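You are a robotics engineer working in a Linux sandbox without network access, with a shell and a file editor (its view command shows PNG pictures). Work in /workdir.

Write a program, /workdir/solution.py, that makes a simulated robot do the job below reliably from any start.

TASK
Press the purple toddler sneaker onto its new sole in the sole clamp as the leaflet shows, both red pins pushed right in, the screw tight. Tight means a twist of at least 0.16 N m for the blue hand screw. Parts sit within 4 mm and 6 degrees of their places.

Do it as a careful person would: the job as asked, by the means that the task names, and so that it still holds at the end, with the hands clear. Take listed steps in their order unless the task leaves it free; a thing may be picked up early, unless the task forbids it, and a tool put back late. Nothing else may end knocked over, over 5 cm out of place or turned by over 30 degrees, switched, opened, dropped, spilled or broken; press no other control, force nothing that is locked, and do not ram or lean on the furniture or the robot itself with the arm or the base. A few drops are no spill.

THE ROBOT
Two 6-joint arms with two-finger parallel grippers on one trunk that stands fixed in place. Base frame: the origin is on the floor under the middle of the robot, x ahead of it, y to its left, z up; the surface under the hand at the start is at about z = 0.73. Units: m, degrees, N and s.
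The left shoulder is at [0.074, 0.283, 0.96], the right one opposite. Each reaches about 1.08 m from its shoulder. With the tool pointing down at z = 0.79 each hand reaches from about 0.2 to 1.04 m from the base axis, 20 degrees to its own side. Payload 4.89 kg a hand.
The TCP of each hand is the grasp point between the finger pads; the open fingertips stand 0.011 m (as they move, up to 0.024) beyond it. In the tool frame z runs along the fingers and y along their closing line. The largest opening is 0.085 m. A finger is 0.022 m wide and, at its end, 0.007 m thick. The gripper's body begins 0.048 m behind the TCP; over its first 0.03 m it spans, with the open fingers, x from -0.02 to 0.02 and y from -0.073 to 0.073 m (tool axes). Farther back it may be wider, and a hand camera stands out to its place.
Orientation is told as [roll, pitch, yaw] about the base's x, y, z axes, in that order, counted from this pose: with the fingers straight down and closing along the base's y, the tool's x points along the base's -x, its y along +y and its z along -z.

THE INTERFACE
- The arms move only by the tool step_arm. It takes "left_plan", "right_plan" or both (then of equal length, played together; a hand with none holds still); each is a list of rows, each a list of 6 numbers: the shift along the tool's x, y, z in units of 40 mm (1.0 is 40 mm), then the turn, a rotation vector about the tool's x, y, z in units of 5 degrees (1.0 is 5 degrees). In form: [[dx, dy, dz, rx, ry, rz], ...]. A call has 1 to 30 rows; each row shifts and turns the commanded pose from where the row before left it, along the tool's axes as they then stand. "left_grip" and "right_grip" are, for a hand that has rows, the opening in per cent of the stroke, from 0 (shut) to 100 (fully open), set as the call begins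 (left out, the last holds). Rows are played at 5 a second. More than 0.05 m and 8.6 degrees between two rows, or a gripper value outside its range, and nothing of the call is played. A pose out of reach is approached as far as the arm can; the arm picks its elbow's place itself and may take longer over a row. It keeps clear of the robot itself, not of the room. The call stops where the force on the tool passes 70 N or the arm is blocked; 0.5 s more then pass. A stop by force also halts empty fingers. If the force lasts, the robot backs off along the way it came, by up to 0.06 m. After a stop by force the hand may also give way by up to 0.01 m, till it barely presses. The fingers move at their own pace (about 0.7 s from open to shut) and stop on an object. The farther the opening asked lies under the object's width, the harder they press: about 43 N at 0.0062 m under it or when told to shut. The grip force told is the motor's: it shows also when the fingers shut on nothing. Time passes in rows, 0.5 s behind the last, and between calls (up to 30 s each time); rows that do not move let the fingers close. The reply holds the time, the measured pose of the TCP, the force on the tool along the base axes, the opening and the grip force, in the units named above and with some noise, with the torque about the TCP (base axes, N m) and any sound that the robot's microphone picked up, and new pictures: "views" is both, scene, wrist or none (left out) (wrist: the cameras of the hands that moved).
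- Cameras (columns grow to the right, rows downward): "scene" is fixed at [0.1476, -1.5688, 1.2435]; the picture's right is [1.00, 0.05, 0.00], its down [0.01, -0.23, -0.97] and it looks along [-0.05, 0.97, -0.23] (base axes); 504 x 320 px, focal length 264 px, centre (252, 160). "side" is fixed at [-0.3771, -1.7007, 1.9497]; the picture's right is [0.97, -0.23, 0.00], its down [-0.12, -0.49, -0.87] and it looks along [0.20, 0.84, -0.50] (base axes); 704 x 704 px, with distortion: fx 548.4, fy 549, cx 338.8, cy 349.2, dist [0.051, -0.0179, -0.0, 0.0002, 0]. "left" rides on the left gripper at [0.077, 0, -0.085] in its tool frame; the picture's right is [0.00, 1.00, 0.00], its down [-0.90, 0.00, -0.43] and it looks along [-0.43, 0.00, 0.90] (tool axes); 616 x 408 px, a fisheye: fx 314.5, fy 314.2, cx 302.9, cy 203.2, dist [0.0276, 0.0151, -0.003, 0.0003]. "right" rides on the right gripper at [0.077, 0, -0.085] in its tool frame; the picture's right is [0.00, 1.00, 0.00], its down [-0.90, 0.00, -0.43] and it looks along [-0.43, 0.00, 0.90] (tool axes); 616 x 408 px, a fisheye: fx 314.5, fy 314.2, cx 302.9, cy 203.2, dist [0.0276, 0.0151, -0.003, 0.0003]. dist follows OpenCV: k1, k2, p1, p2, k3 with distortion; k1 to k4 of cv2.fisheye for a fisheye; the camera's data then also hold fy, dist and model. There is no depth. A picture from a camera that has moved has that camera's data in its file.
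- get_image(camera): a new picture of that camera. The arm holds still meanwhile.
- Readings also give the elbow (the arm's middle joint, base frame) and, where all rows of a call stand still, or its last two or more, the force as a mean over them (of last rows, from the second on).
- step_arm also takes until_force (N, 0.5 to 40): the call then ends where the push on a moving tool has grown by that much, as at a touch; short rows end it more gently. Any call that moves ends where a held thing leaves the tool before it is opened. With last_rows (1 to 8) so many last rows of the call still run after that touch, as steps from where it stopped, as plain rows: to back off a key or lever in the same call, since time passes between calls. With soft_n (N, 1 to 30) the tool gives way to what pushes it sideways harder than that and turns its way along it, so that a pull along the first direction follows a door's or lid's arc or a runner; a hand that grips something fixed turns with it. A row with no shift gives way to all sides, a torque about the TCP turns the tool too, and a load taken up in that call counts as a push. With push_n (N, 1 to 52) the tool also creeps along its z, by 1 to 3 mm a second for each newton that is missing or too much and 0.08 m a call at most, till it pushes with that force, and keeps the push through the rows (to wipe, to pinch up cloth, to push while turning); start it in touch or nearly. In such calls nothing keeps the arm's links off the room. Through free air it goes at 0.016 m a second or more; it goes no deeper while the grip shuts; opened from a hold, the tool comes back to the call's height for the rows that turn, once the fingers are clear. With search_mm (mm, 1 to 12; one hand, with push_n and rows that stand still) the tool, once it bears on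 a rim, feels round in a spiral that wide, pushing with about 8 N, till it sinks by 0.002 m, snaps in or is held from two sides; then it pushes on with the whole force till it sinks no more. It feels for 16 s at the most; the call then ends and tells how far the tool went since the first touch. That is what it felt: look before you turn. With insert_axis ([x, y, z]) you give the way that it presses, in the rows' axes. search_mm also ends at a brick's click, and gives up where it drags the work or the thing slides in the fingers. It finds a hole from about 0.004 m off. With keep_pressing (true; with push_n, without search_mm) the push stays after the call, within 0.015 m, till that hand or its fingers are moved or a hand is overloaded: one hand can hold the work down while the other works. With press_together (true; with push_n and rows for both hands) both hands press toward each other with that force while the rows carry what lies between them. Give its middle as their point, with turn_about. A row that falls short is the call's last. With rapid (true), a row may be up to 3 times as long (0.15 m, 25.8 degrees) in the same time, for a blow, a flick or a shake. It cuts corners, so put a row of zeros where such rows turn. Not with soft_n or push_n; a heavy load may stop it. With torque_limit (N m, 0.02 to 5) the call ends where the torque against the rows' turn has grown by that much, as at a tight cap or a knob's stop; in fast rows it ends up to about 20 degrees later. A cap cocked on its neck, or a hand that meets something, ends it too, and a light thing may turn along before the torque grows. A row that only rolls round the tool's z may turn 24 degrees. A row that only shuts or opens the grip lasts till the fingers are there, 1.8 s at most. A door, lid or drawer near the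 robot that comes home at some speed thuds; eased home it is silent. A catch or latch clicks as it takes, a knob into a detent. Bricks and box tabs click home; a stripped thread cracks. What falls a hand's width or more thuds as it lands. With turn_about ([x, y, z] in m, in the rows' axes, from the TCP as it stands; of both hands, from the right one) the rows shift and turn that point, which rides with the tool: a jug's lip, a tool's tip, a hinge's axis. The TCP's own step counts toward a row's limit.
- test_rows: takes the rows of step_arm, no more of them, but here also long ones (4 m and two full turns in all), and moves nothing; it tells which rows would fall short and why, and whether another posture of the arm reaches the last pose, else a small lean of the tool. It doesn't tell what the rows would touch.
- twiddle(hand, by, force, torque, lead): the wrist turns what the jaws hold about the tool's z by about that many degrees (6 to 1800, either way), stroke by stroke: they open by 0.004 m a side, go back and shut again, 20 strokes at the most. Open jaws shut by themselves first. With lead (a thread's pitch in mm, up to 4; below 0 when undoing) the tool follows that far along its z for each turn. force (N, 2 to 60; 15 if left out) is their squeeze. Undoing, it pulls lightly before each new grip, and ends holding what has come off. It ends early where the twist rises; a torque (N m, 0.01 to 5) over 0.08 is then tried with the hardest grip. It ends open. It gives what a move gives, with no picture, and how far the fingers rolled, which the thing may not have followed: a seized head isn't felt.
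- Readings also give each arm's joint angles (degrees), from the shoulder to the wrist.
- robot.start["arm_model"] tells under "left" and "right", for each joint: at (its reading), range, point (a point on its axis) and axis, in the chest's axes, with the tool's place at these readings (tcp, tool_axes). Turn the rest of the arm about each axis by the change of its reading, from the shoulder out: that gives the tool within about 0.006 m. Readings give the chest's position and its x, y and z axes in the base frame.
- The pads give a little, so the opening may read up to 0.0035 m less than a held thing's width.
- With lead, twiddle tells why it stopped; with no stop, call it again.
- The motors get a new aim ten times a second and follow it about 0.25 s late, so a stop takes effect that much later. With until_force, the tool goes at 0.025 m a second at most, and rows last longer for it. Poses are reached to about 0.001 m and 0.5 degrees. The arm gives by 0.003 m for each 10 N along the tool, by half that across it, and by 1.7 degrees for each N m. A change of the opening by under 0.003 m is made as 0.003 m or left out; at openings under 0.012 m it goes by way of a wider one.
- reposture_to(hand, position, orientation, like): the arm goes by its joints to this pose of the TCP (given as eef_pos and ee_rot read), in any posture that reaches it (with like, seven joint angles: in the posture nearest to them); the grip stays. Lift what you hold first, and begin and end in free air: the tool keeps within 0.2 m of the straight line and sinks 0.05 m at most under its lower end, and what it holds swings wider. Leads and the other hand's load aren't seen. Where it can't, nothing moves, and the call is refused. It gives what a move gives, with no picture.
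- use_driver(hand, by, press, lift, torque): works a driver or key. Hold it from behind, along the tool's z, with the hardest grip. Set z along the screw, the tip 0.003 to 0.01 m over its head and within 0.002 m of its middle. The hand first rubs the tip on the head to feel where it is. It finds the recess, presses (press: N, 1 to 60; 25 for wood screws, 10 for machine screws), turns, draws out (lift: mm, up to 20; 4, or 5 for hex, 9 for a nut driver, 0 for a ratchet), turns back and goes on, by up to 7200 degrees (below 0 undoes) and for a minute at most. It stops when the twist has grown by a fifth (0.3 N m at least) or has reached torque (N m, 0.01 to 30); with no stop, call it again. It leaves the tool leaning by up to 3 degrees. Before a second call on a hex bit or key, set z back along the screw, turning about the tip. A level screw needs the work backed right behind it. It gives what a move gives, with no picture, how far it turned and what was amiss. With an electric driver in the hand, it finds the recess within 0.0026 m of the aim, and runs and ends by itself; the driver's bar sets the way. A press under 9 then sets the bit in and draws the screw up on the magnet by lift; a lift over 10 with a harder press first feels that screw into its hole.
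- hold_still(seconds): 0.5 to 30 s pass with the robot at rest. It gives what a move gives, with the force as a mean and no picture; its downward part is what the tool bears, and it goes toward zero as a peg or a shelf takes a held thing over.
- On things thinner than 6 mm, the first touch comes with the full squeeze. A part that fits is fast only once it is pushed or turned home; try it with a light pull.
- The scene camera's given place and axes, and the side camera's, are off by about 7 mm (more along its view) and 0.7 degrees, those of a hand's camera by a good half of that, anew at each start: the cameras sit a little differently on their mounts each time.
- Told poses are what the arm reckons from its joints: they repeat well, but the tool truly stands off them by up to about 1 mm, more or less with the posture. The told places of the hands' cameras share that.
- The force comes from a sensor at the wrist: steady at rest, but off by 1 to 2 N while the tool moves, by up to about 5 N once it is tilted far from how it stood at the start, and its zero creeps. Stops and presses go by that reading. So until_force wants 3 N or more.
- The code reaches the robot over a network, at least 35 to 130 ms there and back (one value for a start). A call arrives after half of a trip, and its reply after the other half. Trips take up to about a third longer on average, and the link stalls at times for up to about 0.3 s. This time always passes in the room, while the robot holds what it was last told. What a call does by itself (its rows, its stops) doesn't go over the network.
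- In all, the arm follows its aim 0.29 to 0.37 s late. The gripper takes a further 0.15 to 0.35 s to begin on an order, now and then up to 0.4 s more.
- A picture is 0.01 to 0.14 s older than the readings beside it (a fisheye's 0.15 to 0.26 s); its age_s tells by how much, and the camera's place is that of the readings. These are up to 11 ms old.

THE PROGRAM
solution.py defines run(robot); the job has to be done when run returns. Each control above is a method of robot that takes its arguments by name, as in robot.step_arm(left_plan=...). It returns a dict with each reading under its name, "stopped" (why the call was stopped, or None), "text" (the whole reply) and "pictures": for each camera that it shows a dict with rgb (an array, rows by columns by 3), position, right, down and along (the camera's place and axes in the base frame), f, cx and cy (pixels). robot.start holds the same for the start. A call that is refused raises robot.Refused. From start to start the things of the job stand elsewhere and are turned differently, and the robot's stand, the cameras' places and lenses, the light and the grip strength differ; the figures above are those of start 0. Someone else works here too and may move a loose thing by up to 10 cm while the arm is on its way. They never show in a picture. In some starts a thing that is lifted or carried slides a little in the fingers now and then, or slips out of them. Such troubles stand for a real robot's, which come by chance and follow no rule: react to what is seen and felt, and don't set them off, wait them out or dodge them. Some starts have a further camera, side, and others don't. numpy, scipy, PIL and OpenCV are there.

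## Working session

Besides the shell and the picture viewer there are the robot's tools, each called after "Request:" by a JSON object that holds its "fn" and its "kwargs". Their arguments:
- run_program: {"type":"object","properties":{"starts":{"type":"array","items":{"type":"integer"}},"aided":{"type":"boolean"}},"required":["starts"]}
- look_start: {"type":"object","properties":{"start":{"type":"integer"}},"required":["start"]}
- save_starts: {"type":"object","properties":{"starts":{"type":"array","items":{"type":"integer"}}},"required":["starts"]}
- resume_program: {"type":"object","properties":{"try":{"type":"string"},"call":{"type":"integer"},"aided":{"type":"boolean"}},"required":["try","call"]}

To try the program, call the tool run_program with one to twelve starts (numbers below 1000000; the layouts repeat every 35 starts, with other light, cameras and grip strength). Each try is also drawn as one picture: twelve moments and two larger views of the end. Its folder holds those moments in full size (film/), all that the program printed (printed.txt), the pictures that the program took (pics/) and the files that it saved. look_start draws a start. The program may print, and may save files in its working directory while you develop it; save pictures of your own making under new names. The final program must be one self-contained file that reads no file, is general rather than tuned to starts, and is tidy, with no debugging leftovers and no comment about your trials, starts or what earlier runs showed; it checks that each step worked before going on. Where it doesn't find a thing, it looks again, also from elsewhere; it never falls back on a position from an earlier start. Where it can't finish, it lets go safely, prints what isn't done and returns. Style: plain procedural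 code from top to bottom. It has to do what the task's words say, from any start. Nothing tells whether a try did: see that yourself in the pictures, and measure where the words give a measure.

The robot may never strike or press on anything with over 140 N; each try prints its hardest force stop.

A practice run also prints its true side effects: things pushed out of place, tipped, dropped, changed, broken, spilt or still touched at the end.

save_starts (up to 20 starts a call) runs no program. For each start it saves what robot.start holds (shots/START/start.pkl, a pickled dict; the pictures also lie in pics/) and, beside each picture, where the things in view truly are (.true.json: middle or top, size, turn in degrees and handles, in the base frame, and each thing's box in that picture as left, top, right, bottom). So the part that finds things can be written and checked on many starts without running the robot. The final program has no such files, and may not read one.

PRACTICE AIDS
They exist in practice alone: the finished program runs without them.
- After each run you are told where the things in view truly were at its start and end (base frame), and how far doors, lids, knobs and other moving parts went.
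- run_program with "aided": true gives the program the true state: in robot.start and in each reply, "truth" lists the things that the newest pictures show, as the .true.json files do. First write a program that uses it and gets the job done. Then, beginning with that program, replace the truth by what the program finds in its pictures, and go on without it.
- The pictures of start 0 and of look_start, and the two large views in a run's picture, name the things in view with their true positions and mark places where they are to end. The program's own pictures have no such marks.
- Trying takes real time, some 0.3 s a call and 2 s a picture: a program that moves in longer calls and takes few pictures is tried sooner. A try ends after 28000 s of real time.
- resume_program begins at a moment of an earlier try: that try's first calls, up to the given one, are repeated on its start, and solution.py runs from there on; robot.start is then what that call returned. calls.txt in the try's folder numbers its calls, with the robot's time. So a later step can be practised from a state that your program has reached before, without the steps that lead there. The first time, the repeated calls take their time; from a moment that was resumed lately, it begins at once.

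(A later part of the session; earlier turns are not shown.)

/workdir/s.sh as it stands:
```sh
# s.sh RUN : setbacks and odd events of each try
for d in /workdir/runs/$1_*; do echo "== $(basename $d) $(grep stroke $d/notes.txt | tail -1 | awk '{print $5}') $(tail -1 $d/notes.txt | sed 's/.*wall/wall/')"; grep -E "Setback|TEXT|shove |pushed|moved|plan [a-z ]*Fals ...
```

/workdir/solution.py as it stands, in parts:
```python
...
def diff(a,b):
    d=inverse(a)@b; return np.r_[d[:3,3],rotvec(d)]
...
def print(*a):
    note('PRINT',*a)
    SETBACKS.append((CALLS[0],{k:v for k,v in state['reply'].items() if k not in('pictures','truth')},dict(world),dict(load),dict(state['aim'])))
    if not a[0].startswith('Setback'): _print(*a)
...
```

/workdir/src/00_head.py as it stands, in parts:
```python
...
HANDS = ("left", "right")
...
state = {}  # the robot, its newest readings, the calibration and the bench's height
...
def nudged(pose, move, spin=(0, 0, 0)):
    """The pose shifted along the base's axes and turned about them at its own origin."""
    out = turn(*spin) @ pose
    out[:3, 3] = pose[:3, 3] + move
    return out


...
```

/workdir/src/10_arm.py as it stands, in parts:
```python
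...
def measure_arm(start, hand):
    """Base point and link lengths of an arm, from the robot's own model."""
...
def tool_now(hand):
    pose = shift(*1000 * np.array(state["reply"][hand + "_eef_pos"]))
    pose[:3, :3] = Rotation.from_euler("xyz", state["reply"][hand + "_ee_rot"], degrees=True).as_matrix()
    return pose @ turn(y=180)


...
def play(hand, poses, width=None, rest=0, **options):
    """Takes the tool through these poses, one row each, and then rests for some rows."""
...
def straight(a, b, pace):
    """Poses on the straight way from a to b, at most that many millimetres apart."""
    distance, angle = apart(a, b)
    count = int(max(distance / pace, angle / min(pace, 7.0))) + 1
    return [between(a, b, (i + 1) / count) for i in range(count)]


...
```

```bash
cd /workdir && cp final_035.py solution.py; sh s.sh 036; sed 's/array//g; s/  */ /g' runs/036_start113/notes.txt | grep -E "SNAP|plan|down|friction|pushed|stroke|shut" | cut -c1-130; python - <<'E'
import numpy as np
a=[float(l.split()[1]) for l in open('runs/035_start113/calls.txt')]
b=[float(l.split()[1]) for l in open('runs/036_start113/calls.txt')]
da=np.diff([0]+a); db=np.diff([0]+b)
for i in range(150,300,15):
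    print(i+1,'A',' '.join('%5.1f'%x for x in da[i:i+15])); print(i+1,'B',' '.join('%5.1f'%x for x in db[i:i+15]))
E
```

```text
== 036_start113 0.27 wall 1194 cpu 175
[c30 v13] SNAP pad wall 117 cpu 63
[c30 v13] plan pad True False 1.42 12.00 [ 0. 0. -1.] [ 0. 0. -1.]
[c38 v15] shut 52 40.10 13.30 [-0.44 0.7 1.37]
[c51 v20] down True [-0.45 -0.3 0.98] [-0.1 1. 1.3]
[c57 v24] SNAP sole wall 241 cpu 74
[c57 v24] plan sole True False 1.03 12.00 [-0. -0. -1.] [ 0. 0. -1.]
[c67 v26] shut 52 50.30 22.30 [0.07 0.35 1.23]
[c81 v31] down True [-0.07 0.25 -0.3 ] [-0.7 0.6 2.8]
[c87 v35] SNAP sneaker wall 370 cpu 86
[c87 v35] plan sneaker True False 0.08 12.00 [-0.17 0.02 -0.98] [ 0.01 0.17 -0.98]
[c99 v37] shut 56 51.70 15.80 [0.96 0.83 2.86]
[c114 v42] down True [0.57 0.23 0.12] [ 0.5 0.5 -0.6]
[c120 v46] SNAP block wall 498 cpu 104
[c120 v46] plan block True False 1.74 12.00 [-0.16 0.06 -0.98] [-0. 0.17 -0.98]
[c132 v48] shut 27 26.90 26.10 [ 0.87 0.32 -0.04]
[c144 v53] down True [-0.93 -0.15 0.95] [ 1.3 1.1 -0.5]
[c150 v57] SNAP beam wall 594 cpu 119
[c150 v57] plan beam True False 0.81 12.00 [-0.06 -0.16 -0.98] [-0. 0.17 -0.98]
[c160 v59] shut 24.00 24.10 26.60 [ 0.24 -0.81 1.03]
[c175 v64] down True [ 0.22 0.5 -0.7 ] [ 0.7 1. -2.7]
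[c182 v68] SNAP first pin wall 696 cpu 136
[c182 v68] plan first pin True False 0.63 12.00 [ 0. 0. -1.] [ 0. 0. -1.]
[c191 v70] shut 28 27.90 25.70 [ 0.07 -0.24 0.2 ]
[c203 v75] friction [-5.2 1.2 -0.3] [-1.62 -0.03 -0.33]
[c204 v75] down True [ 0.28 -0.13 -0.73] [-0.7 0.5 0. ]
[c211 v79] SNAP second pin wall 780 cpu 143
[c211 v79] plan second pin True False 0.63 12.00 [-0. 0. -1.] [ 0. 0. -1.]
[c221 v81] shut 28 27.90 27.50 [ 0.44 -0.48 0.05]
[c234 v86] friction [-4. -0.3 -1.4] [-1.4 -0.35 -0.61]
[c235 v86] down True [ 0.2 -0.45 -0.51] [-1.4 0.4 -1.9]
[c242 v90] SNAP screw wall 856 cpu 150
[c242 v90] plan screw True False 9.97 12.00 [ 0.16 -0.48 -0.86] [ 0.5 0.87 -0. ]
[c251 v92] shut 14 15.00 27.00 [-0.99 -2.09 2.71]
[c265 v97] down True [-0.06 -0.37 -0.67] [ 6.7 6.1 -2.3]
[c280 v101] stroke 144.86 0.05 [ 1.7 -0.9 3.4]
[c285 v101] stroke 145.04 0.02 [ 0.9 -1.5 4.7]
[c290 v101] stroke 144.99 0.04 [ 1.7 -0.8 4.6]
[c295 v101] stroke 144.90 0.05 [ 3.8 -0.5 5.1]
[c300 v101] stroke 144.95 0.02 [ 3.9 -0.2 5.7]
[c306 v101] stroke 144.89 0.02 [0.8 1.2 5. ]
[c311 v101] stroke 145.00 0.04 [0.2 0.8 4.2]
[c317 v101] stroke 144.95 0.06 [ 1.6 -0.4 5. ]
[c322 v101] stroke 144.89 0.05 [-0.5 -1.4 4.8]
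[c330 v101] stroke 125.27 0.27 [ 0.2 -0.1 0. ]
151 A   1.8   4.8   5.0   1.0   1.8   3.6   1.0   2.5   1.0   2.0  14.8   2.3   4.6   1.0   1.0
151 B   7.9   1.4   1.3   2.2   5.0   1.0   2.0   3.6   1.0   2.7   1.1   2.1  18.9   1.6   4.6
166 A   2.2   1.0   1.0   1.9   2.9   4.2   1.4   2.8   1.0   1.1   3.2   1.4   1.8   1.0   1.0
166 B   1.0   1.0   2.6   1.1   1.0   2.3   2.7   4.2   1.4   2.8   1.0   1.0   3.2   1.7   1.7
181 A   6.1   4.4   7.1   1.8   1.0   2.2   3.7   1.0   2.6   1.0   2.1   9.5   4.9   1.0   1.0
181 B   1.0   1.2   6.4   4.4   7.1   1.8   1.0   2.4   3.6   1.0   2.7   1.0   2.1   9.6   4.8
196 A   1.9   1.0   1.0   1.6   3.0   4.5   2.1   1.0   1.0   2.2   1.4   1.8   1.0   1.0   5.9
196 B   1.0   1.0   2.0   1.0   1.1   1.7   2.8   4.4   2.4   1.0   1.1   2.2   1.5   1.8   1.1
211 A   1.0   2.0   3.1   7.0   1.0   2.2   3.6   1.0   2.6   1.0   2.1   9.5   4.5   2.4   1.0
211 B   1.0   6.1   2.0   3.2   6.9   1.1   1.0   2.6   3.6   1.0   2.8   1.0   2.1   9.7   4.6
226 A   1.1   1.8   1.0   1.0   1.7   3.0   4.4   2.4   1.0   1.0   2.4   1.7   1.6   1.0   1.1
226 B   2.4   1.0   1.1   2.1   1.0   1.0   1.9   2.8   4.4   2.2   1.0   1.0   2.4   1.8   1.6
241 A   6.4   2.2   6.1   5.1   1.0   2.2   3.6   1.0   2.5   1.0   2.1  19.9   4.2   4.4   2.6
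241 B   1.0   1.0   7.0   2.3   5.6   4.7   1.0   2.9   3.6   1.0   2.5   1.0   2.1  34.0   3.7
256 A   1.0   1.0   2.3   1.0   1.0   2.0   3.4   2.2   1.0   1.1   2.3   2.2   1.0   1.1   6.1
256 B   4.4   2.6   1.0   1.0   2.6   1.0   1.0   2.1   3.4   2.7   1.0   1.0   2.4   2.2   1.0
271 A   1.0   1.8   5.7   3.0   4.2   2.6   1.2   2.4   6.6   2.2   6.3   1.1   2.4   7.5   2.6
271 B   1.1   6.0   1.8   6.0   2.8   4.1   2.4   1.2   2.4   6.6   2.2   6.3   1.2   2.4   6.7
286 A   1.4   1.2   2.4   6.6   2.6   6.3   1.0   1.2   2.6   6.7   3.1   6.3   1.0   1.2   2.4
286 B   2.6   1.4   1.2   2.4   6.6   2.6   6.1   1.2   2.6   9.0   3.2   6.3   1.2   2.5   7.9
```

```bash
cd /workdir && python - <<'E'
import numpy as np
a=[float(l.split()[1]) for l in open('runs/035_start113/calls.txt')]
b=[float(l.split()[1]) for l in open('runs/036_start113/calls.txt')]
da=np.diff([0]+a); db=np.diff([0]+b)
for i in list(range(30,150,15))+[300,315,330]:
    print('%3d'%(i+1),'A',' '.join('%5.1f'%x for x in da[i:i+15])); print('%3d'%(i+1),'B',' '.join('%5.1f'%x for x in db[i:i+15]))
E
cat > solution.py <<'E'
def run(robot):
    print(robot.start["stopped"])
    print("\n".join(l for l in robot.start["text"].split("\n") if "joint" not in l and "elbow" not in l and "chest" not in l))
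E
```

```text
 31 A  31.9   1.7   8.2   1.0   1.5   3.6   1.0   3.1   1.0   2.5  22.6   3.5   5.8   0.9   1.1
 31 B  31.9   1.7   8.2   1.0   1.8   3.6   1.0   3.2   1.0   2.6  23.4   3.6   5.7   1.0   1.1
 46 A   2.0   1.0   1.0   1.7   4.1   2.1   1.0   1.0   3.0   3.1   1.0   1.0   5.5   3.7   4.8
 46 B   2.4   1.0   1.0   2.1   4.0   2.1   1.0   1.0   3.4   3.1   1.0   1.0   5.9   3.6   4.9
 61 A   5.0   7.6   1.0   1.7   3.6   1.0   2.4   1.0   2.4  11.5   5.1   3.8   5.7   1.0   1.0
 61 B   4.8   7.8   1.0   1.9   3.6   1.0   2.5   1.0   2.4  12.0   5.1   3.7   5.8   1.0   1.0
 76 A   2.2   1.0   1.0   2.0   3.2   2.6   1.0   1.1   2.9   3.1   1.0   1.0   6.0   5.0   1.8
 76 B   2.6   1.0   1.0   2.3   3.2   2.9   1.0   1.1   3.5   3.1   1.0   1.0   7.4   4.8   1.0
 91 A   2.3   1.6   8.2   1.0   1.7   3.6   1.0   2.5   1.0   2.5  21.5   4.4   2.0   2.3   1.0
 91 B   1.8   2.4   1.6   8.2   1.0   2.0   3.6   1.0   2.5   1.0   2.8  23.4   4.5   2.1   1.0
106 A   1.0   2.3   1.0   1.0   1.9   2.5   1.9   1.0   1.0   3.2   3.1   1.0   1.0   3.2   4.4
106 B   2.2   1.0   1.2   2.8   1.0   1.1   2.5   2.5   2.3   1.0   1.1   3.7   3.1   1.0   1.0
121 A   1.0   2.0   4.3   4.0   2.9   1.0   1.9   3.6   1.0   2.5   1.0   2.0  20.0   4.4   1.0
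121 B   4.4   4.4   1.9   5.0   6.8   2.6   3.0   1.0   2.5   3.6   1.0   2.5   1.0   2.1  21.7
136 A   1.0   2.1   1.0   1.0   1.7   5.6   2.4   1.0   1.1   2.9   3.1   1.0   1.0   6.8   1.4
136 B   4.5   0.9   1.1   2.4   1.1   1.0   2.2   5.7   2.1   1.0   1.1   3.2   3.1   1.0   1.0
301 A   7.4   2.6   6.3   1.2   2.6   7.8   3.1   6.0   1.1   1.2   2.4   6.6   3.2   6.1   1.2
301 B   3.0   6.3   1.0   1.2   2.6   6.6   3.1   6.1   1.2   2.6   6.7   2.2   1.4   1.0   1.2
316 A   2.6   6.6   2.7   1.3   1.0   1.2   2.4   6.7   2.6   6.2   1.3   2.8   5.6   1.2   1.2
316 B   2.7   9.0   2.7   6.3   1.2   2.4   8.2   2.8   6.3   1.2   2.8   6.6   1.2   1.2   1.2
331 A   1.2   2.4   2.8   1.0   1.0   5.5   1.0   4.1
331 B   2.4   2.9   1.0   1.0   5.6   1.1   4.1
```

Request:
{"fn": "resume_program", "kwargs": {"try": "035_start113", "call": 263}}

```text
start 113: the program ran to its end; ended at 758 s after 0 calls; force stops 1, the hardest at 70 N; side effects: sp screw is still touched; picture: runs/037_start113/film.png
truly, at the start (base frame, m): shaped foam pad middle [0.762, 0.351, 0.735], turned -159.0 degrees; small white sole middle [0.744, 0.175, 0.735], turned 15.0 degrees; purple toddler sneaker middle [0.754, -0.235, 0.758], turned -6.0 degrees; wooden pressing block middle [0.895, -0.219, 0.765], turned 161.0 degrees; cross beam middle [0.726, -0.029, 0.745], turned 71.0 degrees; red lock pin middle [0.602, 0.115, 0.739], turned 23.0 degrees; red lock pin middle [0.634, -0.068, 0.739], turned -5.0 degrees; blue hand screw middle [0.962, -0.327, 0.742], turned 121.0 degrees
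truly, at the end (base frame, m): shaped foam pad middle [0.86, -0.02, 0.751], turned -91.0 degrees; small white sole middle [0.861, -0.019, 0.761], turned -90.0 degrees; purple toddler sneaker middle [0.86, -0.019, 0.794], turned -92.0 degrees; wooden pressing block middle [0.861, 0.021, 0.809], turned 90.0 degrees; cross beam middle [0.86, -0.02, 0.87], turned -90.0 degrees; red lock pin middle [0.856, 0.1, 0.865], turned -90.0 degrees; red lock pin middle [0.855, -0.14, 0.865], turned -90.0 degrees; blue hand screw middle [0.861, 0.021, 0.897], turned 178.0 degrees; press leaflet middle [1.108, -0.014, 0.863], turned -79.0 degrees; small polishing brush middle [0.74, 0.465, 0.741], turned 0.0 degrees
truly, parts that move: blue kit box right front ear turns from 90 (shut) to 0 (open) degrees: -0 at the start, -0 to -0 on the way, -0 at the end; blue kit box inner wall turns from 90 (shut) to 0 (open) degrees: 0 at the start, 0 to 0 on the way, 0 at the end; blue kit box wall top turns from 90 (shut) to 0 (open) degrees: -0 at the start, -0 to -0 on the way, -0 at the end; blue kit box front wall turns from 90 (shut) to 0 (open) degrees: -0 at the start, -0 to -0 on the way, -0 at the end; blue kit box right side turns from 90 (shut) to 0 (open) degrees: 0 at the start, 0 to 0 on the way, 0 at the end; blue kit box right back ear turns from 90 (shut) to 0 (open) degrees: 0 at the start, 0 to 0 on the way, 0 at the end; blue kit box right lid wing turns from 90 (shut) to 0 (open) degrees: 0 at the start, 0 to 0 on the way, 0 at the end; blue kit box back wall turns from 90 (shut) to 0 (open) degrees: -0 at the start, -0 to -0 on the way, -0 at the end
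stopped in row 8 (right hand): the force on the tool changed by as much as was asked; the commanded pose now lies on the row's line, as far along as the tool got
time: 757.7
left_eef_pos: [0.8113, 0.152, 1.0275]
left_ee_rot: [0.3, -55.2, -70.4]
left_ft_force: [3.1, 0.7, -4.4]
left_ft_torque: [-0.55, 0.09, -0.38]
left_gripper_width: 0.0847
left_finger_force: 0.1
right_eef_pos: [0.8229, -0.0002, 0.9263]
right_ee_rot: [-89.0, -0.1, 148.5]
right_ft_force: [7.3, 6.2, -3.1]
right_ft_torque: [0.31, -0.26, 0.4]
right_gripper_width: 0.015
right_finger_force: 26.8
stops so far: 1, the hardest at 70 N
stopped in row 8 (right hand): the force on the tool changed by as much as was asked; the commanded pose now lies on the row's line, as far along as the tool got
```

Request:
{"fn": "resume_program", "kwargs": {"try": "035_start113", "call": 249}}

```text
start 113: the program ran to its end; ended at 710 s after 0 calls; force stops 1, the hardest at 70 N; side effects: sp screw is still touched; picture: runs/038_start113/film.png
truly, at the start (base frame, m): shaped foam pad middle [0.762, 0.351, 0.735], turned -159.0 degrees; small white sole middle [0.744, 0.175, 0.735], turned 15.0 degrees; purple toddler sneaker middle [0.754, -0.235, 0.758], turned -6.0 degrees; wooden pressing block middle [0.895, -0.219, 0.765], turned 161.0 degrees; cross beam middle [0.726, -0.029, 0.745], turned 71.0 degrees; red lock pin middle [0.602, 0.115, 0.739], turned 23.0 degrees; red lock pin middle [0.634, -0.068, 0.739], turned -5.0 degrees; blue hand screw middle [0.962, -0.327, 0.742], turned 121.0 degrees
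truly, at the end (base frame, m): shaped foam pad middle [0.86, -0.02, 0.751], turned -91.0 degrees; small white sole middle [0.861, -0.019, 0.761], turned -90.0 degrees; purple toddler sneaker middle [0.86, -0.019, 0.794], turned -92.0 degrees; wooden pressing block middle [0.861, 0.021, 0.809], turned 90.0 degrees; cross beam middle [0.86, -0.021, 0.869], turned -90.0 degrees; red lock pin middle [0.856, 0.1, 0.865], turned -90.0 degrees; red lock pin middle [0.856, -0.141, 0.865], turned -90.0 degrees; blue hand screw middle [0.961, -0.328, 0.742], turned 121.0 degrees; left cream footbed middle [0.875, -0.51, 0.734], turned 0.0 degrees; pink flower strap middle [1.035, -0.525, 0.755], turned 0.0 degrees; press leaflet middle [1.108, -0.014, 0.863], turned -79.0 degrees; left cork midsole middle [0.875, -0.608, 0.736], turned 0.0 degrees; pink buckle strap middle [1.035, -0.615, 0.76], turned 0.0 degrees; small polishing brush middle [0.74, 0.465, 0.741], turned 0.0 degrees; blue kit box right front ear middle [0.702, 0.581, 0.731], turned to -0.0 degrees (shut 90.0, open 0.0); blue kit box inner wall middle [0.653, 0.7, 0.731], turned to 0.0 degrees (shut 90.0, open 0.0)
truly, parts that move: blue kit box right front ear turns from 90 (shut) to 0 (open) degrees: -0 at the start, -0 to -0 on the way, -0 at the end; blue kit box inner wall turns from 90 (shut) to 0 (open) degrees: 0 at the start, 0 to 0 on the way, 0 at the end; blue kit box wall top turns from 90 (shut) to 0 (open) degrees: -0 at the start, -0 to -0 on the way, -0 at the end; blue kit box front wall turns from 90 (shut) to 0 (open) degrees: -0 at the start, -0 to -0 on the way, -0 at the end; blue kit box right side turns from 90 (shut) to 0 (open) degrees: 0 at the start, 0 to 0 on the way, 0 at the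 end; blue kit box right back ear turns from 90 (shut) to 0 (open) degrees: 0 at the start, 0 to 0 on the way, 0 at the end; blue kit box right lid wing turns from 90 (shut) to 0 (open) degrees: 0 at the start, 0 to 0 on the way, 0 at the end; blue kit box back wall turns from 90 (shut) to 0 (open) degrees: -0 at the start, -0 to -0 on the way, -0 at the end
None
time: 709.6
left_eef_pos: [0.5197, 0.4805, 1.0193]
left_ee_rot: [-0.2, -0.4, -0.1]
left_ft_force: [0.2, -0.4, -0.8]
left_mean force: [0.45, -0.21, -0.66]
left_ft_torque: [0.08, 0.02, 0.02]
left_gripper_width: 0.0401
left_finger_force: 0.1
right_eef_pos: [0.9688, -0.2799, 0.7606]
right_ee_rot: [7.9, 29.6, 124.8]
right_ft_force: [-1.0, -2.7, 2.4]
right_mean force: [-0.81, -2.53, 2.25]
right_ft_torque: [0.42, -0.1, 0.11]
right_gripper_width: 0.0153
right_finger_force: 26.7
stops so far: 1, the hardest at 70 N
```

Request:
{"fn": "resume_program", "kwargs": {"try": "035_start113", "call": 173}}

```text
start 113: the program ran to its end; ended at 519 s after 0 calls; force stops 1, the hardest at 70 N; side effects: sp beam is still touched; picture: runs/039_start113/film.png
truly, at the start (base frame, m): shaped foam pad middle [0.762, 0.351, 0.735], turned -159.0 degrees; small white sole middle [0.744, 0.175, 0.735], turned 15.0 degrees; purple toddler sneaker middle [0.754, -0.235, 0.758], turned -6.0 degrees; wooden pressing block middle [0.895, -0.219, 0.765], turned 161.0 degrees; cross beam middle [0.726, -0.029, 0.745], turned 71.0 degrees; red lock pin middle [0.602, 0.115, 0.739], turned 23.0 degrees; red lock pin middle [0.634, -0.068, 0.739], turned -5.0 degrees; blue hand screw middle [0.962, -0.327, 0.742], turned 121.0 degrees
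truly, at the end (base frame, m): shaped foam pad middle [0.86, -0.02, 0.751], turned -91.0 degrees; small white sole middle [0.861, -0.019, 0.761], turned -90.0 degrees; purple toddler sneaker middle [0.86, -0.019, 0.794], turned -92.0 degrees; wooden pressing block middle [0.861, 0.021, 0.809], turned 90.0 degrees; cross beam middle [0.86, -0.02, 0.87], turned -90.0 degrees; red lock pin middle [0.602, 0.115, 0.739], turned 23.0 degrees; red lock pin middle [0.634, -0.068, 0.739], turned -5.0 degrees; blue hand screw middle [0.962, -0.327, 0.742], turned 121.0 degrees; press leaflet middle [1.108, -0.014, 0.863], turned -79.0 degrees; small polishing brush middle [0.74, 0.465, 0.741], turned 0.0 degrees
truly, parts that move: blue kit box right front ear turns from 90 (shut) to 0 (open) degrees: -0 at the start, -0 to -0 on the way, -0 at the end; blue kit box inner wall turns from 90 (shut) to 0 (open) degrees: 0 at the start, 0 to 0 on the way, 0 at the end; blue kit box wall top turns from 90 (shut) to 0 (open) degrees: -0 at the start, -0 to -0 on the way, -0 at the end; blue kit box front wall turns from 90 (shut) to 0 (open) degrees: -0 at the start, -0 to -0 on the way, -0 at the end; blue kit box right side turns from 90 (shut) to 0 (open) degrees: 0 at the start, 0 to 0 on the way, 0 at the end; blue kit box right back ear turns from 90 (shut) to 0 (open) degrees: 0 at the start, 0 to 0 on the way, 0 at the end; blue kit box right lid wing turns from 90 (shut) to 0 (open) degrees: 0 at the start, 0 to 0 on the way, 0 at the end; blue kit box back wall turns from 90 (shut) to 0 (open) degrees: -0 at the start, -0 to -0 on the way, -0 at the end
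stopped in row 11 (right hand): the force on the tool changed by as much as was asked; the commanded pose now lies on the row's line, as far along as the tool got
time: 519.0
left_eef_pos: [0.7681, 0.0888, 0.9849]
left_ee_rot: [-0.3, -55.1, -49.9]
left_ft_force: [3.4, 0.3, -4.0]
left_ft_torque: [-0.37, -0.01, -0.32]
left_gripper_width: 0.0853
left_finger_force: 0.1
right_eef_pos: [0.8598, -0.0186, 0.8833]
right_ee_rot: [-0.6, 9.6, -90.0]
right_ft_force: [0.5, 0.3, -2.1]
right_ft_torque: [0.08, 0.11, 0.03]
right_gripper_width: 0.0241
right_finger_force: 26.8
stops so far: 1, the hardest at 70 N
stopped in row 11 (right hand): the force on the tool changed by as much as was asked; the commanded pose now lies on the row's line, as far along as the tool got
```

Request:
{"fn": "resume_program", "kwargs": {"try": "035_start113", "call": 171}}

```text
start 113: the program ran to its end; ended at 515 s after 0 calls; force stops 1, the hardest at 70 N; side effects: sp beam is still touched; picture: runs/040_start113/film.png
truly, at the start (base frame, m): shaped foam pad middle [0.762, 0.351, 0.735], turned -159.0 degrees; small white sole middle [0.744, 0.175, 0.735], turned 15.0 degrees; purple toddler sneaker middle [0.754, -0.235, 0.758], turned -6.0 degrees; wooden pressing block middle [0.895, -0.219, 0.765], turned 161.0 degrees; cross beam middle [0.726, -0.029, 0.745], turned 71.0 degrees; red lock pin middle [0.602, 0.115, 0.739], turned 23.0 degrees; red lock pin middle [0.634, -0.068, 0.739], turned -5.0 degrees; blue hand screw middle [0.962, -0.327, 0.742], turned 121.0 degrees
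truly, at the end (base frame, m): shaped foam pad middle [0.86, -0.02, 0.751], turned -91.0 degrees; small white sole middle [0.861, -0.019, 0.761], turned -90.0 degrees; purple toddler sneaker middle [0.86, -0.019, 0.794], turned -92.0 degrees; wooden pressing block middle [0.861, 0.021, 0.809], turned 90.0 degrees; cross beam middle [0.86, -0.02, 0.88], turned -90.0 degrees; red lock pin middle [0.602, 0.115, 0.739], turned 23.0 degrees; red lock pin middle [0.634, -0.068, 0.739], turned -5.0 degrees; blue hand screw middle [0.962, -0.327, 0.742], turned 121.0 degrees; press leaflet middle [1.108, -0.014, 0.863], turned -79.0 degrees; small polishing brush middle [0.74, 0.465, 0.741], turned 0.0 degrees
truly, parts that move: blue kit box right front ear turns from 90 (shut) to 0 (open) degrees: -0 at the start, -0 to -0 on the way, -0 at the end; blue kit box inner wall turns from 90 (shut) to 0 (open) degrees: 0 at the start, 0 to 0 on the way, 0 at the end; blue kit box wall top turns from 90 (shut) to 0 (open) degrees: -0 at the start, -0 to -0 on the way, -0 at the end; blue kit box front wall turns from 90 (shut) to 0 (open) degrees: -0 at the start, -0 to -0 on the way, -0 at the end; blue kit box right side turns from 90 (shut) to 0 (open) degrees: 0 at the start, 0 to 0 on the way, 0 at the end; blue kit box right back ear turns from 90 (shut) to 0 (open) degrees: 0 at the start, 0 to 0 on the way, 0 at the end; blue kit box right lid wing turns from 90 (shut) to 0 (open) degrees: 0 at the start, 0 to 0 on the way, 0 at the end; blue kit box back wall turns from 90 (shut) to 0 (open) degrees: -0 at the start, -0 to -0 on the way, -0 at the end
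None
time: 514.8
left_eef_pos: [0.7682, 0.0888, 0.9848]
left_ee_rot: [-0.3, -55.1, -49.9]
left_ft_force: [3.4, 0.5, -4.1]
left_ft_torque: [-0.4, -0.03, -0.33]
left_gripper_width: 0.0853
left_finger_force: 0.1
right_eef_pos: [0.8597, -0.0188, 0.893]
right_ee_rot: [-0.6, 9.4, -90.0]
right_ft_force: [0.7, 0.6, -2.9]
right_ft_torque: [-0.07, 0.08, 0.0]
right_gripper_width: 0.0241
right_finger_force: 26.8
stops so far: 1, the hardest at 70 N
```

Request:
{"fn": "resume_program", "kwargs": {"try": "035_start113", "call": 117}}

```text
start 113: the program ran to its end; ended at 359 s after 0 calls; force stops 1, the hardest at 70 N; side effects: none; picture: runs/041_start113/film.png
truly, at the start (base frame, m): shaped foam pad middle [0.762, 0.351, 0.735], turned -159.0 degrees; small white sole middle [0.744, 0.175, 0.735], turned 15.0 degrees; purple toddler sneaker middle [0.754, -0.235, 0.758], turned -6.0 degrees; wooden pressing block middle [0.895, -0.219, 0.765], turned 161.0 degrees; cross beam middle [0.726, -0.029, 0.745], turned 71.0 degrees; red lock pin middle [0.602, 0.115, 0.739], turned 23.0 degrees; red lock pin middle [0.634, -0.068, 0.739], turned -5.0 degrees; blue hand screw middle [0.962, -0.327, 0.742], turned 121.0 degrees
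truly, at the end (base frame, m): shaped foam pad middle [0.86, -0.02, 0.751], turned -91.0 degrees; small white sole middle [0.861, -0.019, 0.761], turned -90.0 degrees; purple toddler sneaker middle [0.859, -0.019, 0.794], turned -91.0 degrees; wooden pressing block middle [0.895, -0.219, 0.765], turned 161.0 degrees; cross beam middle [0.726, -0.029, 0.745], turned 71.0 degrees; red lock pin middle [0.602, 0.115, 0.739], turned 23.0 degrees; red lock pin middle [0.634, -0.068, 0.739], turned -5.0 degrees; blue hand screw middle [0.962, -0.327, 0.742], turned 121.0 degrees; press leaflet middle [1.108, -0.014, 0.863], turned -79.0 degrees; small polishing brush middle [0.74, 0.465, 0.741], turned 0.0 degrees
truly, parts that move: blue kit box right front ear turns from 90 (shut) to 0 (open) degrees: -0 at the start, -0 to -0 on the way, -0 at the end; blue kit box inner wall turns from 90 (shut) to 0 (open) degrees: 0 at the start, 0 to 0 on the way, 0 at the end; blue kit box wall top turns from 90 (shut) to 0 (open) degrees: -0 at the start, -0 to -0 on the way, -0 at the end; blue kit box front wall turns from 90 (shut) to 0 (open) degrees: -0 at the start, -0 to -0 on the way, -0 at the end; blue kit box right side turns from 90 (shut) to 0 (open) degrees: 0 at the start, 0 to 0 on the way, 0 at the end; blue kit box right back ear turns from 90 (shut) to 0 (open) degrees: 0 at the start, 0 to 0 on the way, 0 at the end; blue kit box right lid wing turns from 90 (shut) to 0 (open) degrees: 0 at the start, 0 to 0 on the way, 0 at the end; blue kit box back wall turns from 90 (shut) to 0 (open) degrees: -0 at the start, -0 to -0 on the way, -0 at the end
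None
time: 359.1
left_eef_pos: [0.735, 0.0573, 0.9001]
left_ee_rot: [0.6, -54.8, -30.9]
left_ft_force: [3.5, 1.1, -3.2]
left_mean force: [3.46, 1.1, -3.33]
left_ft_torque: [-0.25, -0.01, -0.3]
left_gripper_width: 0.0853
left_finger_force: 0.1
right_eef_pos: [0.86, -0.0097, 0.8497]
right_ee_rot: [0.1, 8.4, -93.8]
right_ft_force: [0.7, 0.5, -1.0]
right_mean force: [0.7, 0.69, -1.06]
right_ft_torque: [-0.04, 0.1, -0.02]
right_gripper_width: 0.0683
right_finger_force: 0.0
stops so far: 1, the hardest at 70 N
```

Request:
{"fn": "resume_program", "kwargs": {"try": "035_start113", "call": 57}}

```text
start 113: the program ran to its end; ended at 179 s after 0 calls; force stops 0; side effects: none; picture: runs/042_start113/film.png
truly, at the start (base frame, m): shaped foam pad middle [0.762, 0.351, 0.735], turned -159.0 degrees; small white sole middle [0.744, 0.175, 0.735], turned 15.0 degrees; purple toddler sneaker middle [0.754, -0.235, 0.758], turned -6.0 degrees; wooden pressing block middle [0.895, -0.219, 0.765], turned 161.0 degrees; cross beam middle [0.726, -0.029, 0.745], turned 71.0 degrees; red lock pin middle [0.602, 0.115, 0.739], turned 23.0 degrees; red lock pin middle [0.634, -0.068, 0.739], turned -5.0 degrees; blue hand screw middle [0.962, -0.327, 0.742], turned 121.0 degrees
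truly, at the end (base frame, m): shaped foam pad middle [0.86, -0.02, 0.751], turned -91.0 degrees; small white sole middle [0.744, 0.175, 0.735], turned 15.0 degrees; purple toddler sneaker middle [0.754, -0.235, 0.758], turned -6.0 degrees; wooden pressing block middle [0.895, -0.219, 0.765], turned 161.0 degrees; cross beam middle [0.726, -0.029, 0.745], turned 71.0 degrees; red lock pin middle [0.602, 0.115, 0.739], turned 23.0 degrees; red lock pin middle [0.634, -0.068, 0.739], turned -5.0 degrees; blue hand screw middle [0.962, -0.327, 0.742], turned 121.0 degrees; press leaflet middle [1.108, -0.014, 0.863], turned -79.0 degrees; left cream footbed middle [0.875, -0.51, 0.734], turned 0.0 degrees
truly, parts that move: blue kit box right front ear turns from 90 (shut) to 0 (open) degrees: -0 at the start, -0 to -0 on the way, -0 at the end; blue kit box inner wall turns from 90 (shut) to 0 (open) degrees: 0 at the start, 0 to 0 on the way, 0 at the end; blue kit box wall top turns from 90 (shut) to 0 (open) degrees: -0 at the start, -0 to -0 on the way, -0 at the end; blue kit box front wall turns from 90 (shut) to 0 (open) degrees: -0 at the start, -0 to -0 on the way, -0 at the end; blue kit box right side turns from 90 (shut) to 0 (open) degrees: 0 at the start, 0 to 0 on the way, 0 at the end; blue kit box right back ear turns from 90 (shut) to 0 (open) degrees: 0 at the start, 0 to 0 on the way, 0 at the end; blue kit box right lid wing turns from 90 (shut) to 0 (open) degrees: 0 at the start, 0 to 0 on the way, 0 at the end; blue kit box back wall turns from 90 (shut) to 0 (open) degrees: -0 at the start, -0 to -0 on the way, -0 at the end
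None
time: 178.9
left_eef_pos: [0.8609, 0.0032, 0.827]
left_ee_rot: [1.1, 0.4, 86.5]
left_ft_force: [-1.3, 0.9, -0.4]
left_mean force: [-1.35, 0.7, -0.41]
left_ft_torque: [-0.13, -0.17, 0.0]
left_gripper_width: 0.0639
left_finger_force: 0.1
right_eef_pos: [0.7711, -0.1273, 0.8703]
right_ee_rot: [-0.2, -54.9, 50.2]
right_ft_force: [3.6, 4.4, -2.5]
right_mean force: [3.69, 4.51, -2.6]
right_ft_torque: [-0.11, 0.04, -0.07]
right_gripper_width: 0.0853
right_finger_force: 0.0
```

Request:
{"fn": "resume_program", "kwargs": {"try": "035_start113", "call": 98}}

```text
start 113: the program ran to its end; ended at 304 s after 0 calls; force stops 0; side effects: sp shoe is still touched; picture: runs/043_start113/film.png
truly, at the start (base frame, m): shaped foam pad middle [0.762, 0.351, 0.735], turned -159.0 degrees; small white sole middle [0.744, 0.175, 0.735], turned 15.0 degrees; purple toddler sneaker middle [0.754, -0.235, 0.758], turned -6.0 degrees; wooden pressing block middle [0.895, -0.219, 0.765], turned 161.0 degrees; cross beam middle [0.726, -0.029, 0.745], turned 71.0 degrees; red lock pin middle [0.602, 0.115, 0.739], turned 23.0 degrees; red lock pin middle [0.634, -0.068, 0.739], turned -5.0 degrees; blue hand screw middle [0.962, -0.327, 0.742], turned 121.0 degrees
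truly, at the end (base frame, m): shaped foam pad middle [0.86, -0.02, 0.751], turned -91.0 degrees; small white sole middle [0.861, -0.019, 0.761], turned -90.0 degrees; purple toddler sneaker middle [0.753, -0.239, 0.758], turned -5.0 degrees; wooden pressing block middle [0.895, -0.219, 0.765], turned 161.0 degrees; cross beam middle [0.726, -0.029, 0.745], turned 71.0 degrees; red lock pin middle [0.602, 0.115, 0.739], turned 23.0 degrees; red lock pin middle [0.634, -0.068, 0.739], turned -5.0 degrees; blue hand screw middle [0.962, -0.327, 0.742], turned 121.0 degrees; left cream footbed middle [0.875, -0.51, 0.734], turned 0.0 degrees; small polishing brush middle [0.74, 0.465, 0.741], turned 0.0 degrees; blue kit box right front ear middle [0.702, 0.581, 0.731], turned to -0.0 degrees (shut 90.0, open 0.0); blue kit box inner wall middle [0.653, 0.7, 0.731], turned to 0.0 degrees (shut 90.0, open 0.0); blue kit box wall top middle [0.678, 0.7, 0.731], turned to -0.0 degrees (shut 90.0, open 0.0); left cork midsole middle [0.875, -0.608, 0.736], turned 0.0 degrees; blue kit box front wall middle [0.704, 0.7, 0.731], turned to -0.0 degrees (shut 90.0, open 0.0); blue kit box right side middle [0.793, 0.581, 0.731], turned to 0.0 degrees (shut 90.0, open 0.0)
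truly, parts that move: blue kit box right front ear turns from 90 (shut) to 0 (open) degrees: -0 at the start, -0 to -0 on the way, -0 at the end; blue kit box right side turns from 90 (shut) to 0 (open) degrees: 0 at the start, 0 to 0 on the way, 0 at the end; blue kit box right back ear turns from 90 (shut) to 0 (open) degrees: 0 at the start, 0 to 0 on the way, 0 at the end; blue kit box inner wall turns from 90 (shut) to 0 (open) degrees: 0 at the start, 0 to 0 on the way, 0 at the end; blue kit box wall top turns from 90 (shut) to 0 (open) degrees: -0 at the start, -0 to -0 on the way, -0 at the end; blue kit box front wall turns from 90 (shut) to 0 (open) degrees: -0 at the start, -0 to -0 on the way, -0 at the end
None
time: 303.5
left_eef_pos: [0.5213, 0.4795, 1.022]
left_ee_rot: [0.3, -0.1, -0.3]
left_ft_force: [-0.3, 0.7, 0.2]
left_mean force: [-0.12, 0.73, 0.19]
left_ft_torque: [-0.09, -0.05, 0.0]
left_gripper_width: 0.0643
left_finger_force: 0.1
right_eef_pos: [0.736, -0.235, 0.7587]
right_ee_rot: [0.2, 10.2, -7.1]
right_ft_force: [2.2, 0.8, 2.6]
right_mean force: [1.33, 0.54, 2.0]
right_ft_torque: [0.1, 0.04, -0.02]
right_gripper_width: 0.0517
right_finger_force: 15.7
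```

Request:
{"fn": "resume_program", "kwargs": {"try": "035_start113", "call": 112}}

```text
start 113: the program ran to its end; ended at 350 s after 0 calls; force stops 1, the hardest at 70 N; side effects: sp shoe is still touched; picture: runs/044_start113/film.png
truly, at the start (base frame, m): shaped foam pad middle [0.762, 0.351, 0.735], turned -159.0 degrees; small white sole middle [0.744, 0.175, 0.735], turned 15.0 degrees; purple toddler sneaker middle [0.754, -0.235, 0.758], turned -6.0 degrees; wooden pressing block middle [0.895, -0.219, 0.765], turned 161.0 degrees; cross beam middle [0.726, -0.029, 0.745], turned 71.0 degrees; red lock pin middle [0.602, 0.115, 0.739], turned 23.0 degrees; red lock pin middle [0.634, -0.068, 0.739], turned -5.0 degrees; blue hand screw middle [0.962, -0.327, 0.742], turned 121.0 degrees
truly, at the end (base frame, m): shaped foam pad middle [0.86, -0.02, 0.751], turned -91.0 degrees; small white sole middle [0.861, -0.019, 0.761], turned -90.0 degrees; purple toddler sneaker middle [0.858, -0.02, 0.794], turned -91.0 degrees; wooden pressing block middle [0.895, -0.219, 0.765], turned 161.0 degrees; cross beam middle [0.726, -0.029, 0.745], turned 71.0 degrees; red lock pin middle [0.602, 0.115, 0.739], turned 23.0 degrees; red lock pin middle [0.634, -0.068, 0.739], turned -5.0 degrees; blue hand screw middle [0.962, -0.327, 0.742], turned 121.0 degrees; press leaflet middle [1.108, -0.014, 0.863], turned -79.0 degrees; small polishing brush middle [0.74, 0.465, 0.741], turned 0.0 degrees
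truly, parts that move: blue kit box right front ear turns from 90 (shut) to 0 (open) degrees: -0 at the start, -0 to -0 on the way, -0 at the end; blue kit box inner wall turns from 90 (shut) to 0 (open) degrees: 0 at the start, 0 to 0 on the way, 0 at the end; blue kit box wall top turns from 90 (shut) to 0 (open) degrees: -0 at the start, -0 to -0 on the way, -0 at the end; blue kit box front wall turns from 90 (shut) to 0 (open) degrees: -0 at the start, -0 to -0 on the way, -0 at the end; blue kit box right side turns from 90 (shut) to 0 (open) degrees: 0 at the start, 0 to 0 on the way, 0 at the end
stopped in row 7 (right hand): the force on the tool passed its limit at 70 N (the readings are from after the stop); the commanded pose is now the measured one
time: 349.8
left_eef_pos: [0.735, 0.0573, 0.9001]
left_ee_rot: [0.6, -54.8, -30.9]
left_ft_force: [3.7, 0.7, -3.4]
left_ft_torque: [-0.23, 0.0, -0.29]
left_gripper_width: 0.0853
left_finger_force: 0.1
right_eef_pos: [0.8607, -0.0015, 0.795]
right_ee_rot: [0.0, 8.4, -93.8]
right_ft_force: [0.9, 0.6, -1.5]
right_ft_torque: [-0.04, 0.1, 0.0]
right_gripper_width: 0.0517
right_finger_force: 15.5
stops so far: 1, the hardest at 70 N
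stopped in row 7 (right hand): the force on the tool passed its limit at 70 N (the readings are from after the stop); the commanded pose is now the measured one
```

```bash
cd /workdir && cat src/00_head.py src/10_arm.py > solution.py && cat >> solution.py <<'E'
def run(robot):
    np.set_printoptions(precision=2, suppress=True, linewidth=200)
    state.update({"robot": robot, "reply": robot.start, "arm": {hand: measure_arm(robot.start, hand) for hand in HANDS}})
    state["aim"] = {hand: tool_now(hand) for hand in HANDS}
    h = "right"; top = tool_now(h); rng = np.random.default_rng(1)
    print("top", top[:3, 3], state["reply"][h + "_ft_force"])
    for k in range(40):
        off = np.r_[rng.uniform(-1, 1, 2) * (0 if k < 3 else 0.4 if k < 20 else 1.2), 0]
        play(h, straight(state["aim"][h], nudged(top, off), 2.5))
        s = play(h, straight(state["aim"][h], nudged(top, off + (0, 0, -8)), 0.8), until_force=3)
        print(k, off[:2], tool_now(h)[:3, 3] - top[:3, 3], state["reply"][h + "_ft_force"], s and (s[11:17] + (" LIMIT " + s[55:90] if "limit" in s else "")))
E
```

```text
(no output)
```

Request:
{"fn": "resume_program", "kwargs": {"try": "035_start113", "call": 111}}

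```text
start 113: the program ran to its end; ended at 503 s after 80 calls; force stops 0; side effects: sp shoe is still touched; picture: runs/045_start113/film.png
truly, at the start (base frame, m): shaped foam pad middle [0.762, 0.351, 0.735], turned -159.0 degrees; small white sole middle [0.744, 0.175, 0.735], turned 15.0 degrees; purple toddler sneaker middle [0.754, -0.235, 0.758], turned -6.0 degrees; wooden pressing block middle [0.895, -0.219, 0.765], turned 161.0 degrees; cross beam middle [0.726, -0.029, 0.745], turned 71.0 degrees; red lock pin middle [0.602, 0.115, 0.739], turned 23.0 degrees; red lock pin middle [0.634, -0.068, 0.739], turned -5.0 degrees; blue hand screw middle [0.962, -0.327, 0.742], turned 121.0 degrees
truly, at the end (base frame, m): shaped foam pad middle [0.86, -0.02, 0.751], turned -91.0 degrees; small white sole middle [0.862, -0.019, 0.761], turned -90.0 degrees; purple toddler sneaker middle [0.858, -0.02, 0.794], turned -91.0 degrees; wooden pressing block middle [0.895, -0.219, 0.765], turned 161.0 degrees; cross beam middle [0.726, -0.029, 0.745], turned 71.0 degrees; red lock pin middle [0.602, 0.115, 0.739], turned 23.0 degrees; red lock pin middle [0.634, -0.068, 0.739], turned -5.0 degrees; blue hand screw middle [0.962, -0.327, 0.742], turned 121.0 degrees; press leaflet middle [1.108, -0.014, 0.863], turned -79.0 degrees; small polishing brush middle [0.74, 0.465, 0.741], turned 0.0 degrees
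truly, parts that move: blue kit box right front ear turns from 90 (shut) to 0 (open) degrees: -0 at the start, -0 to -0 on the way, -0 at the end; blue kit box inner wall turns from 90 (shut) to 0 (open) degrees: 0 at the start, 0 to 0 on the way, 0 at the end; blue kit box wall top turns from 90 (shut) to 0 (open) degrees: -0 at the start, -0 to -0 on the way, -0 at the end; blue kit box front wall turns from 90 (shut) to 0 (open) degrees: -0 at the start, -0 to -0 on the way, -0 at the end; blue kit box right side turns from 90 (shut) to 0 (open) degrees: 0 at the start, 0 to 0 on the way, 0 at the end
top [860.2  -2.  798.1] [0.3, 0.5, -1.7]
0 [0. 0.] [-0.1  0.2 -3.7] [-0.4, 0.1, 2.8] row 9 
1 [-0.  0.] [ 0.1  0.1 -4. ] [1.0, 1.0, 0.1] row 9 
2 [-0. -0.] [-0.4  0.  -4.1] [0.0, 0.6, 0.2] row 10
3 [ 0.26 -0.07] [ 0.5  0.4 -3.9] [0.5, 0.5, -0.9] row 10
4 [ 0.04 -0.38] [-0.3 -0.6 -4.2] [0.6, 1.3, -0.7] row 10
5 [0.2  0.03] [ 0.8 -0.1 -4.1] [0.7, 1.1, -1.1] row 9 
6 [-0.14  0.23] [-0.4  0.3 -4.3] [0.7, 1.1, -1.0] row 10
7 [-0.16 -0.04] [-0.7  0.1 -4. ] [0.6, 1.1, -1.5] row 10
8 [-0.29 -0.08] [-0.6  0.1 -4.4] [0.3, -0.3, 0.6] row 10
9 [-0.24 -0.19] [ 0.4 -0.6 -4.2] [0.3, 0.8, -0.5] row 10
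10 [ 0.2  -0.18] [ 0.  -0.2 -4.6] [-0.1, 0.9, 0.2] row 10
11 [-0.01  0.38] [ 0.3  0.3 -4.3] [0.3, 0.5, -0.4] row 10
12 [0.37 0.18] [ 0.4  0.5 -4.3] [0.9, 0.6, 0.0] row 9 
13 [ 0.03 -0.18] [-0.1 -0.5 -4.5] [1.1, 0.9, 0.0] row 11
14 [-0.27  0.38] [-0.8  0.2 -4.5] [1.2, 1.2, -0.8] row 10
15 [ 0.01 -0.31] [ 0.1  0.6 -4.3] [0.9, 1.2, -0.8] row 10
16 [0.1  0.22] [ 0.2 -0.3 -4.9] [-2.5, -0.1, 8.7] row 11
17 [0.09 0.33] [-0.3  0.5 -4.6] [0.7, 0.8, -1.5] row 9 
18 [-0.37  0.02] [ 0.   0.5 -4.6] [1.2, 1.1, -1.0] row 11
19 [-0.03 -0.35] [ 0.  -0.7 -4.5] [0.4, 0.8, -0.9] row 9 
20 [0.34 0.85] [ 0.3  0.5 -4.8] [0.6, 0.1, -0.5] row 11
21 [ 0.22 -0.58] [ 0.1 -0.6 -4.5] [0.1, 0.7, 1.1] row 11
22 [0.82 0.02] [ 0.7  0.8 -4.7] [0.8, 0.8, -0.8] row 10
23 [0.03 0.61] [ 0.5  0.8 -4.2] [0.8, 0.9, -0.9] row 9 
24 [-0.84  0.77] [-0.9  0.4 -4.7] [1.0, 1.0, -1.0] row 10
25 [0.44 0.69] [-0.5  0.4 -4.8] [0.9, 0.9, -0.6] row 11
26 [-0.74  0.73] [ 0.1  0.5 -4.8] [0.8, 0.7, -0.4] row 10
27 [-0.74 -1.  ] [-1.  -0.5 -4.2] [1.0, 0.7, -1.2] row 10
28 [0.85 0.87] [ 0.8  0.2 -4.3] [0.0, 0.7, -0.1] row 10
29 [ 0.9  -0.07] [ 1.4  0.5 -4.2] [0.1, 0.3, -1.1] row 10
30 [-0.54 -1.18] [-1.2 -1.4 -4.3] [0.4, 1.1, 0.3] row 10
31 [0.35 0.53] [ 0.5  0.7 -4.9] [0.7, 0.9, -0.4] row 11
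32 [ 0.81 -0.52] [ 0.9 -0.8 -4.2] [1.2, 1.1, 0.0] row 10
33 [-0.68  0.33] [-0.5  0.3 -4.4] [0.6, 1.0, 0.0] row 9 
34 [0.73 1.11] [ 0.7  1.4 -4.6] [0.8, 0.9, -0.6] row 11
35 [-0.84 -0.04] [-1.1  0.1 -4.3] [0.3, 0.8, -0.5] row 10
36 [ 0.95 -0.19] [ 1.  -0.3 -4.2] [0.7, 0.4, -0.9] row 10
37 [ 0.21 -1.14] [-0.3 -0.9 -4.2] [1.0, 0.8, -0.4] row 9 
38 [0.42 1.01] [ 0.7  0.7 -4.1] [0.9, 0.8, -0.1] row 9 
39 [0.78 0.93] [ 0.9  1.  -4.6] [1.2, 0.5, -1.2] row 11
```

```bash
cd /workdir && cp final_035.py solution.py && cmp solution.py runs/035_start112/solution.py && md5sum solution.py
```

```text
418aa142a7ecf293c22ac32a5f5ccddc  solution.py
```

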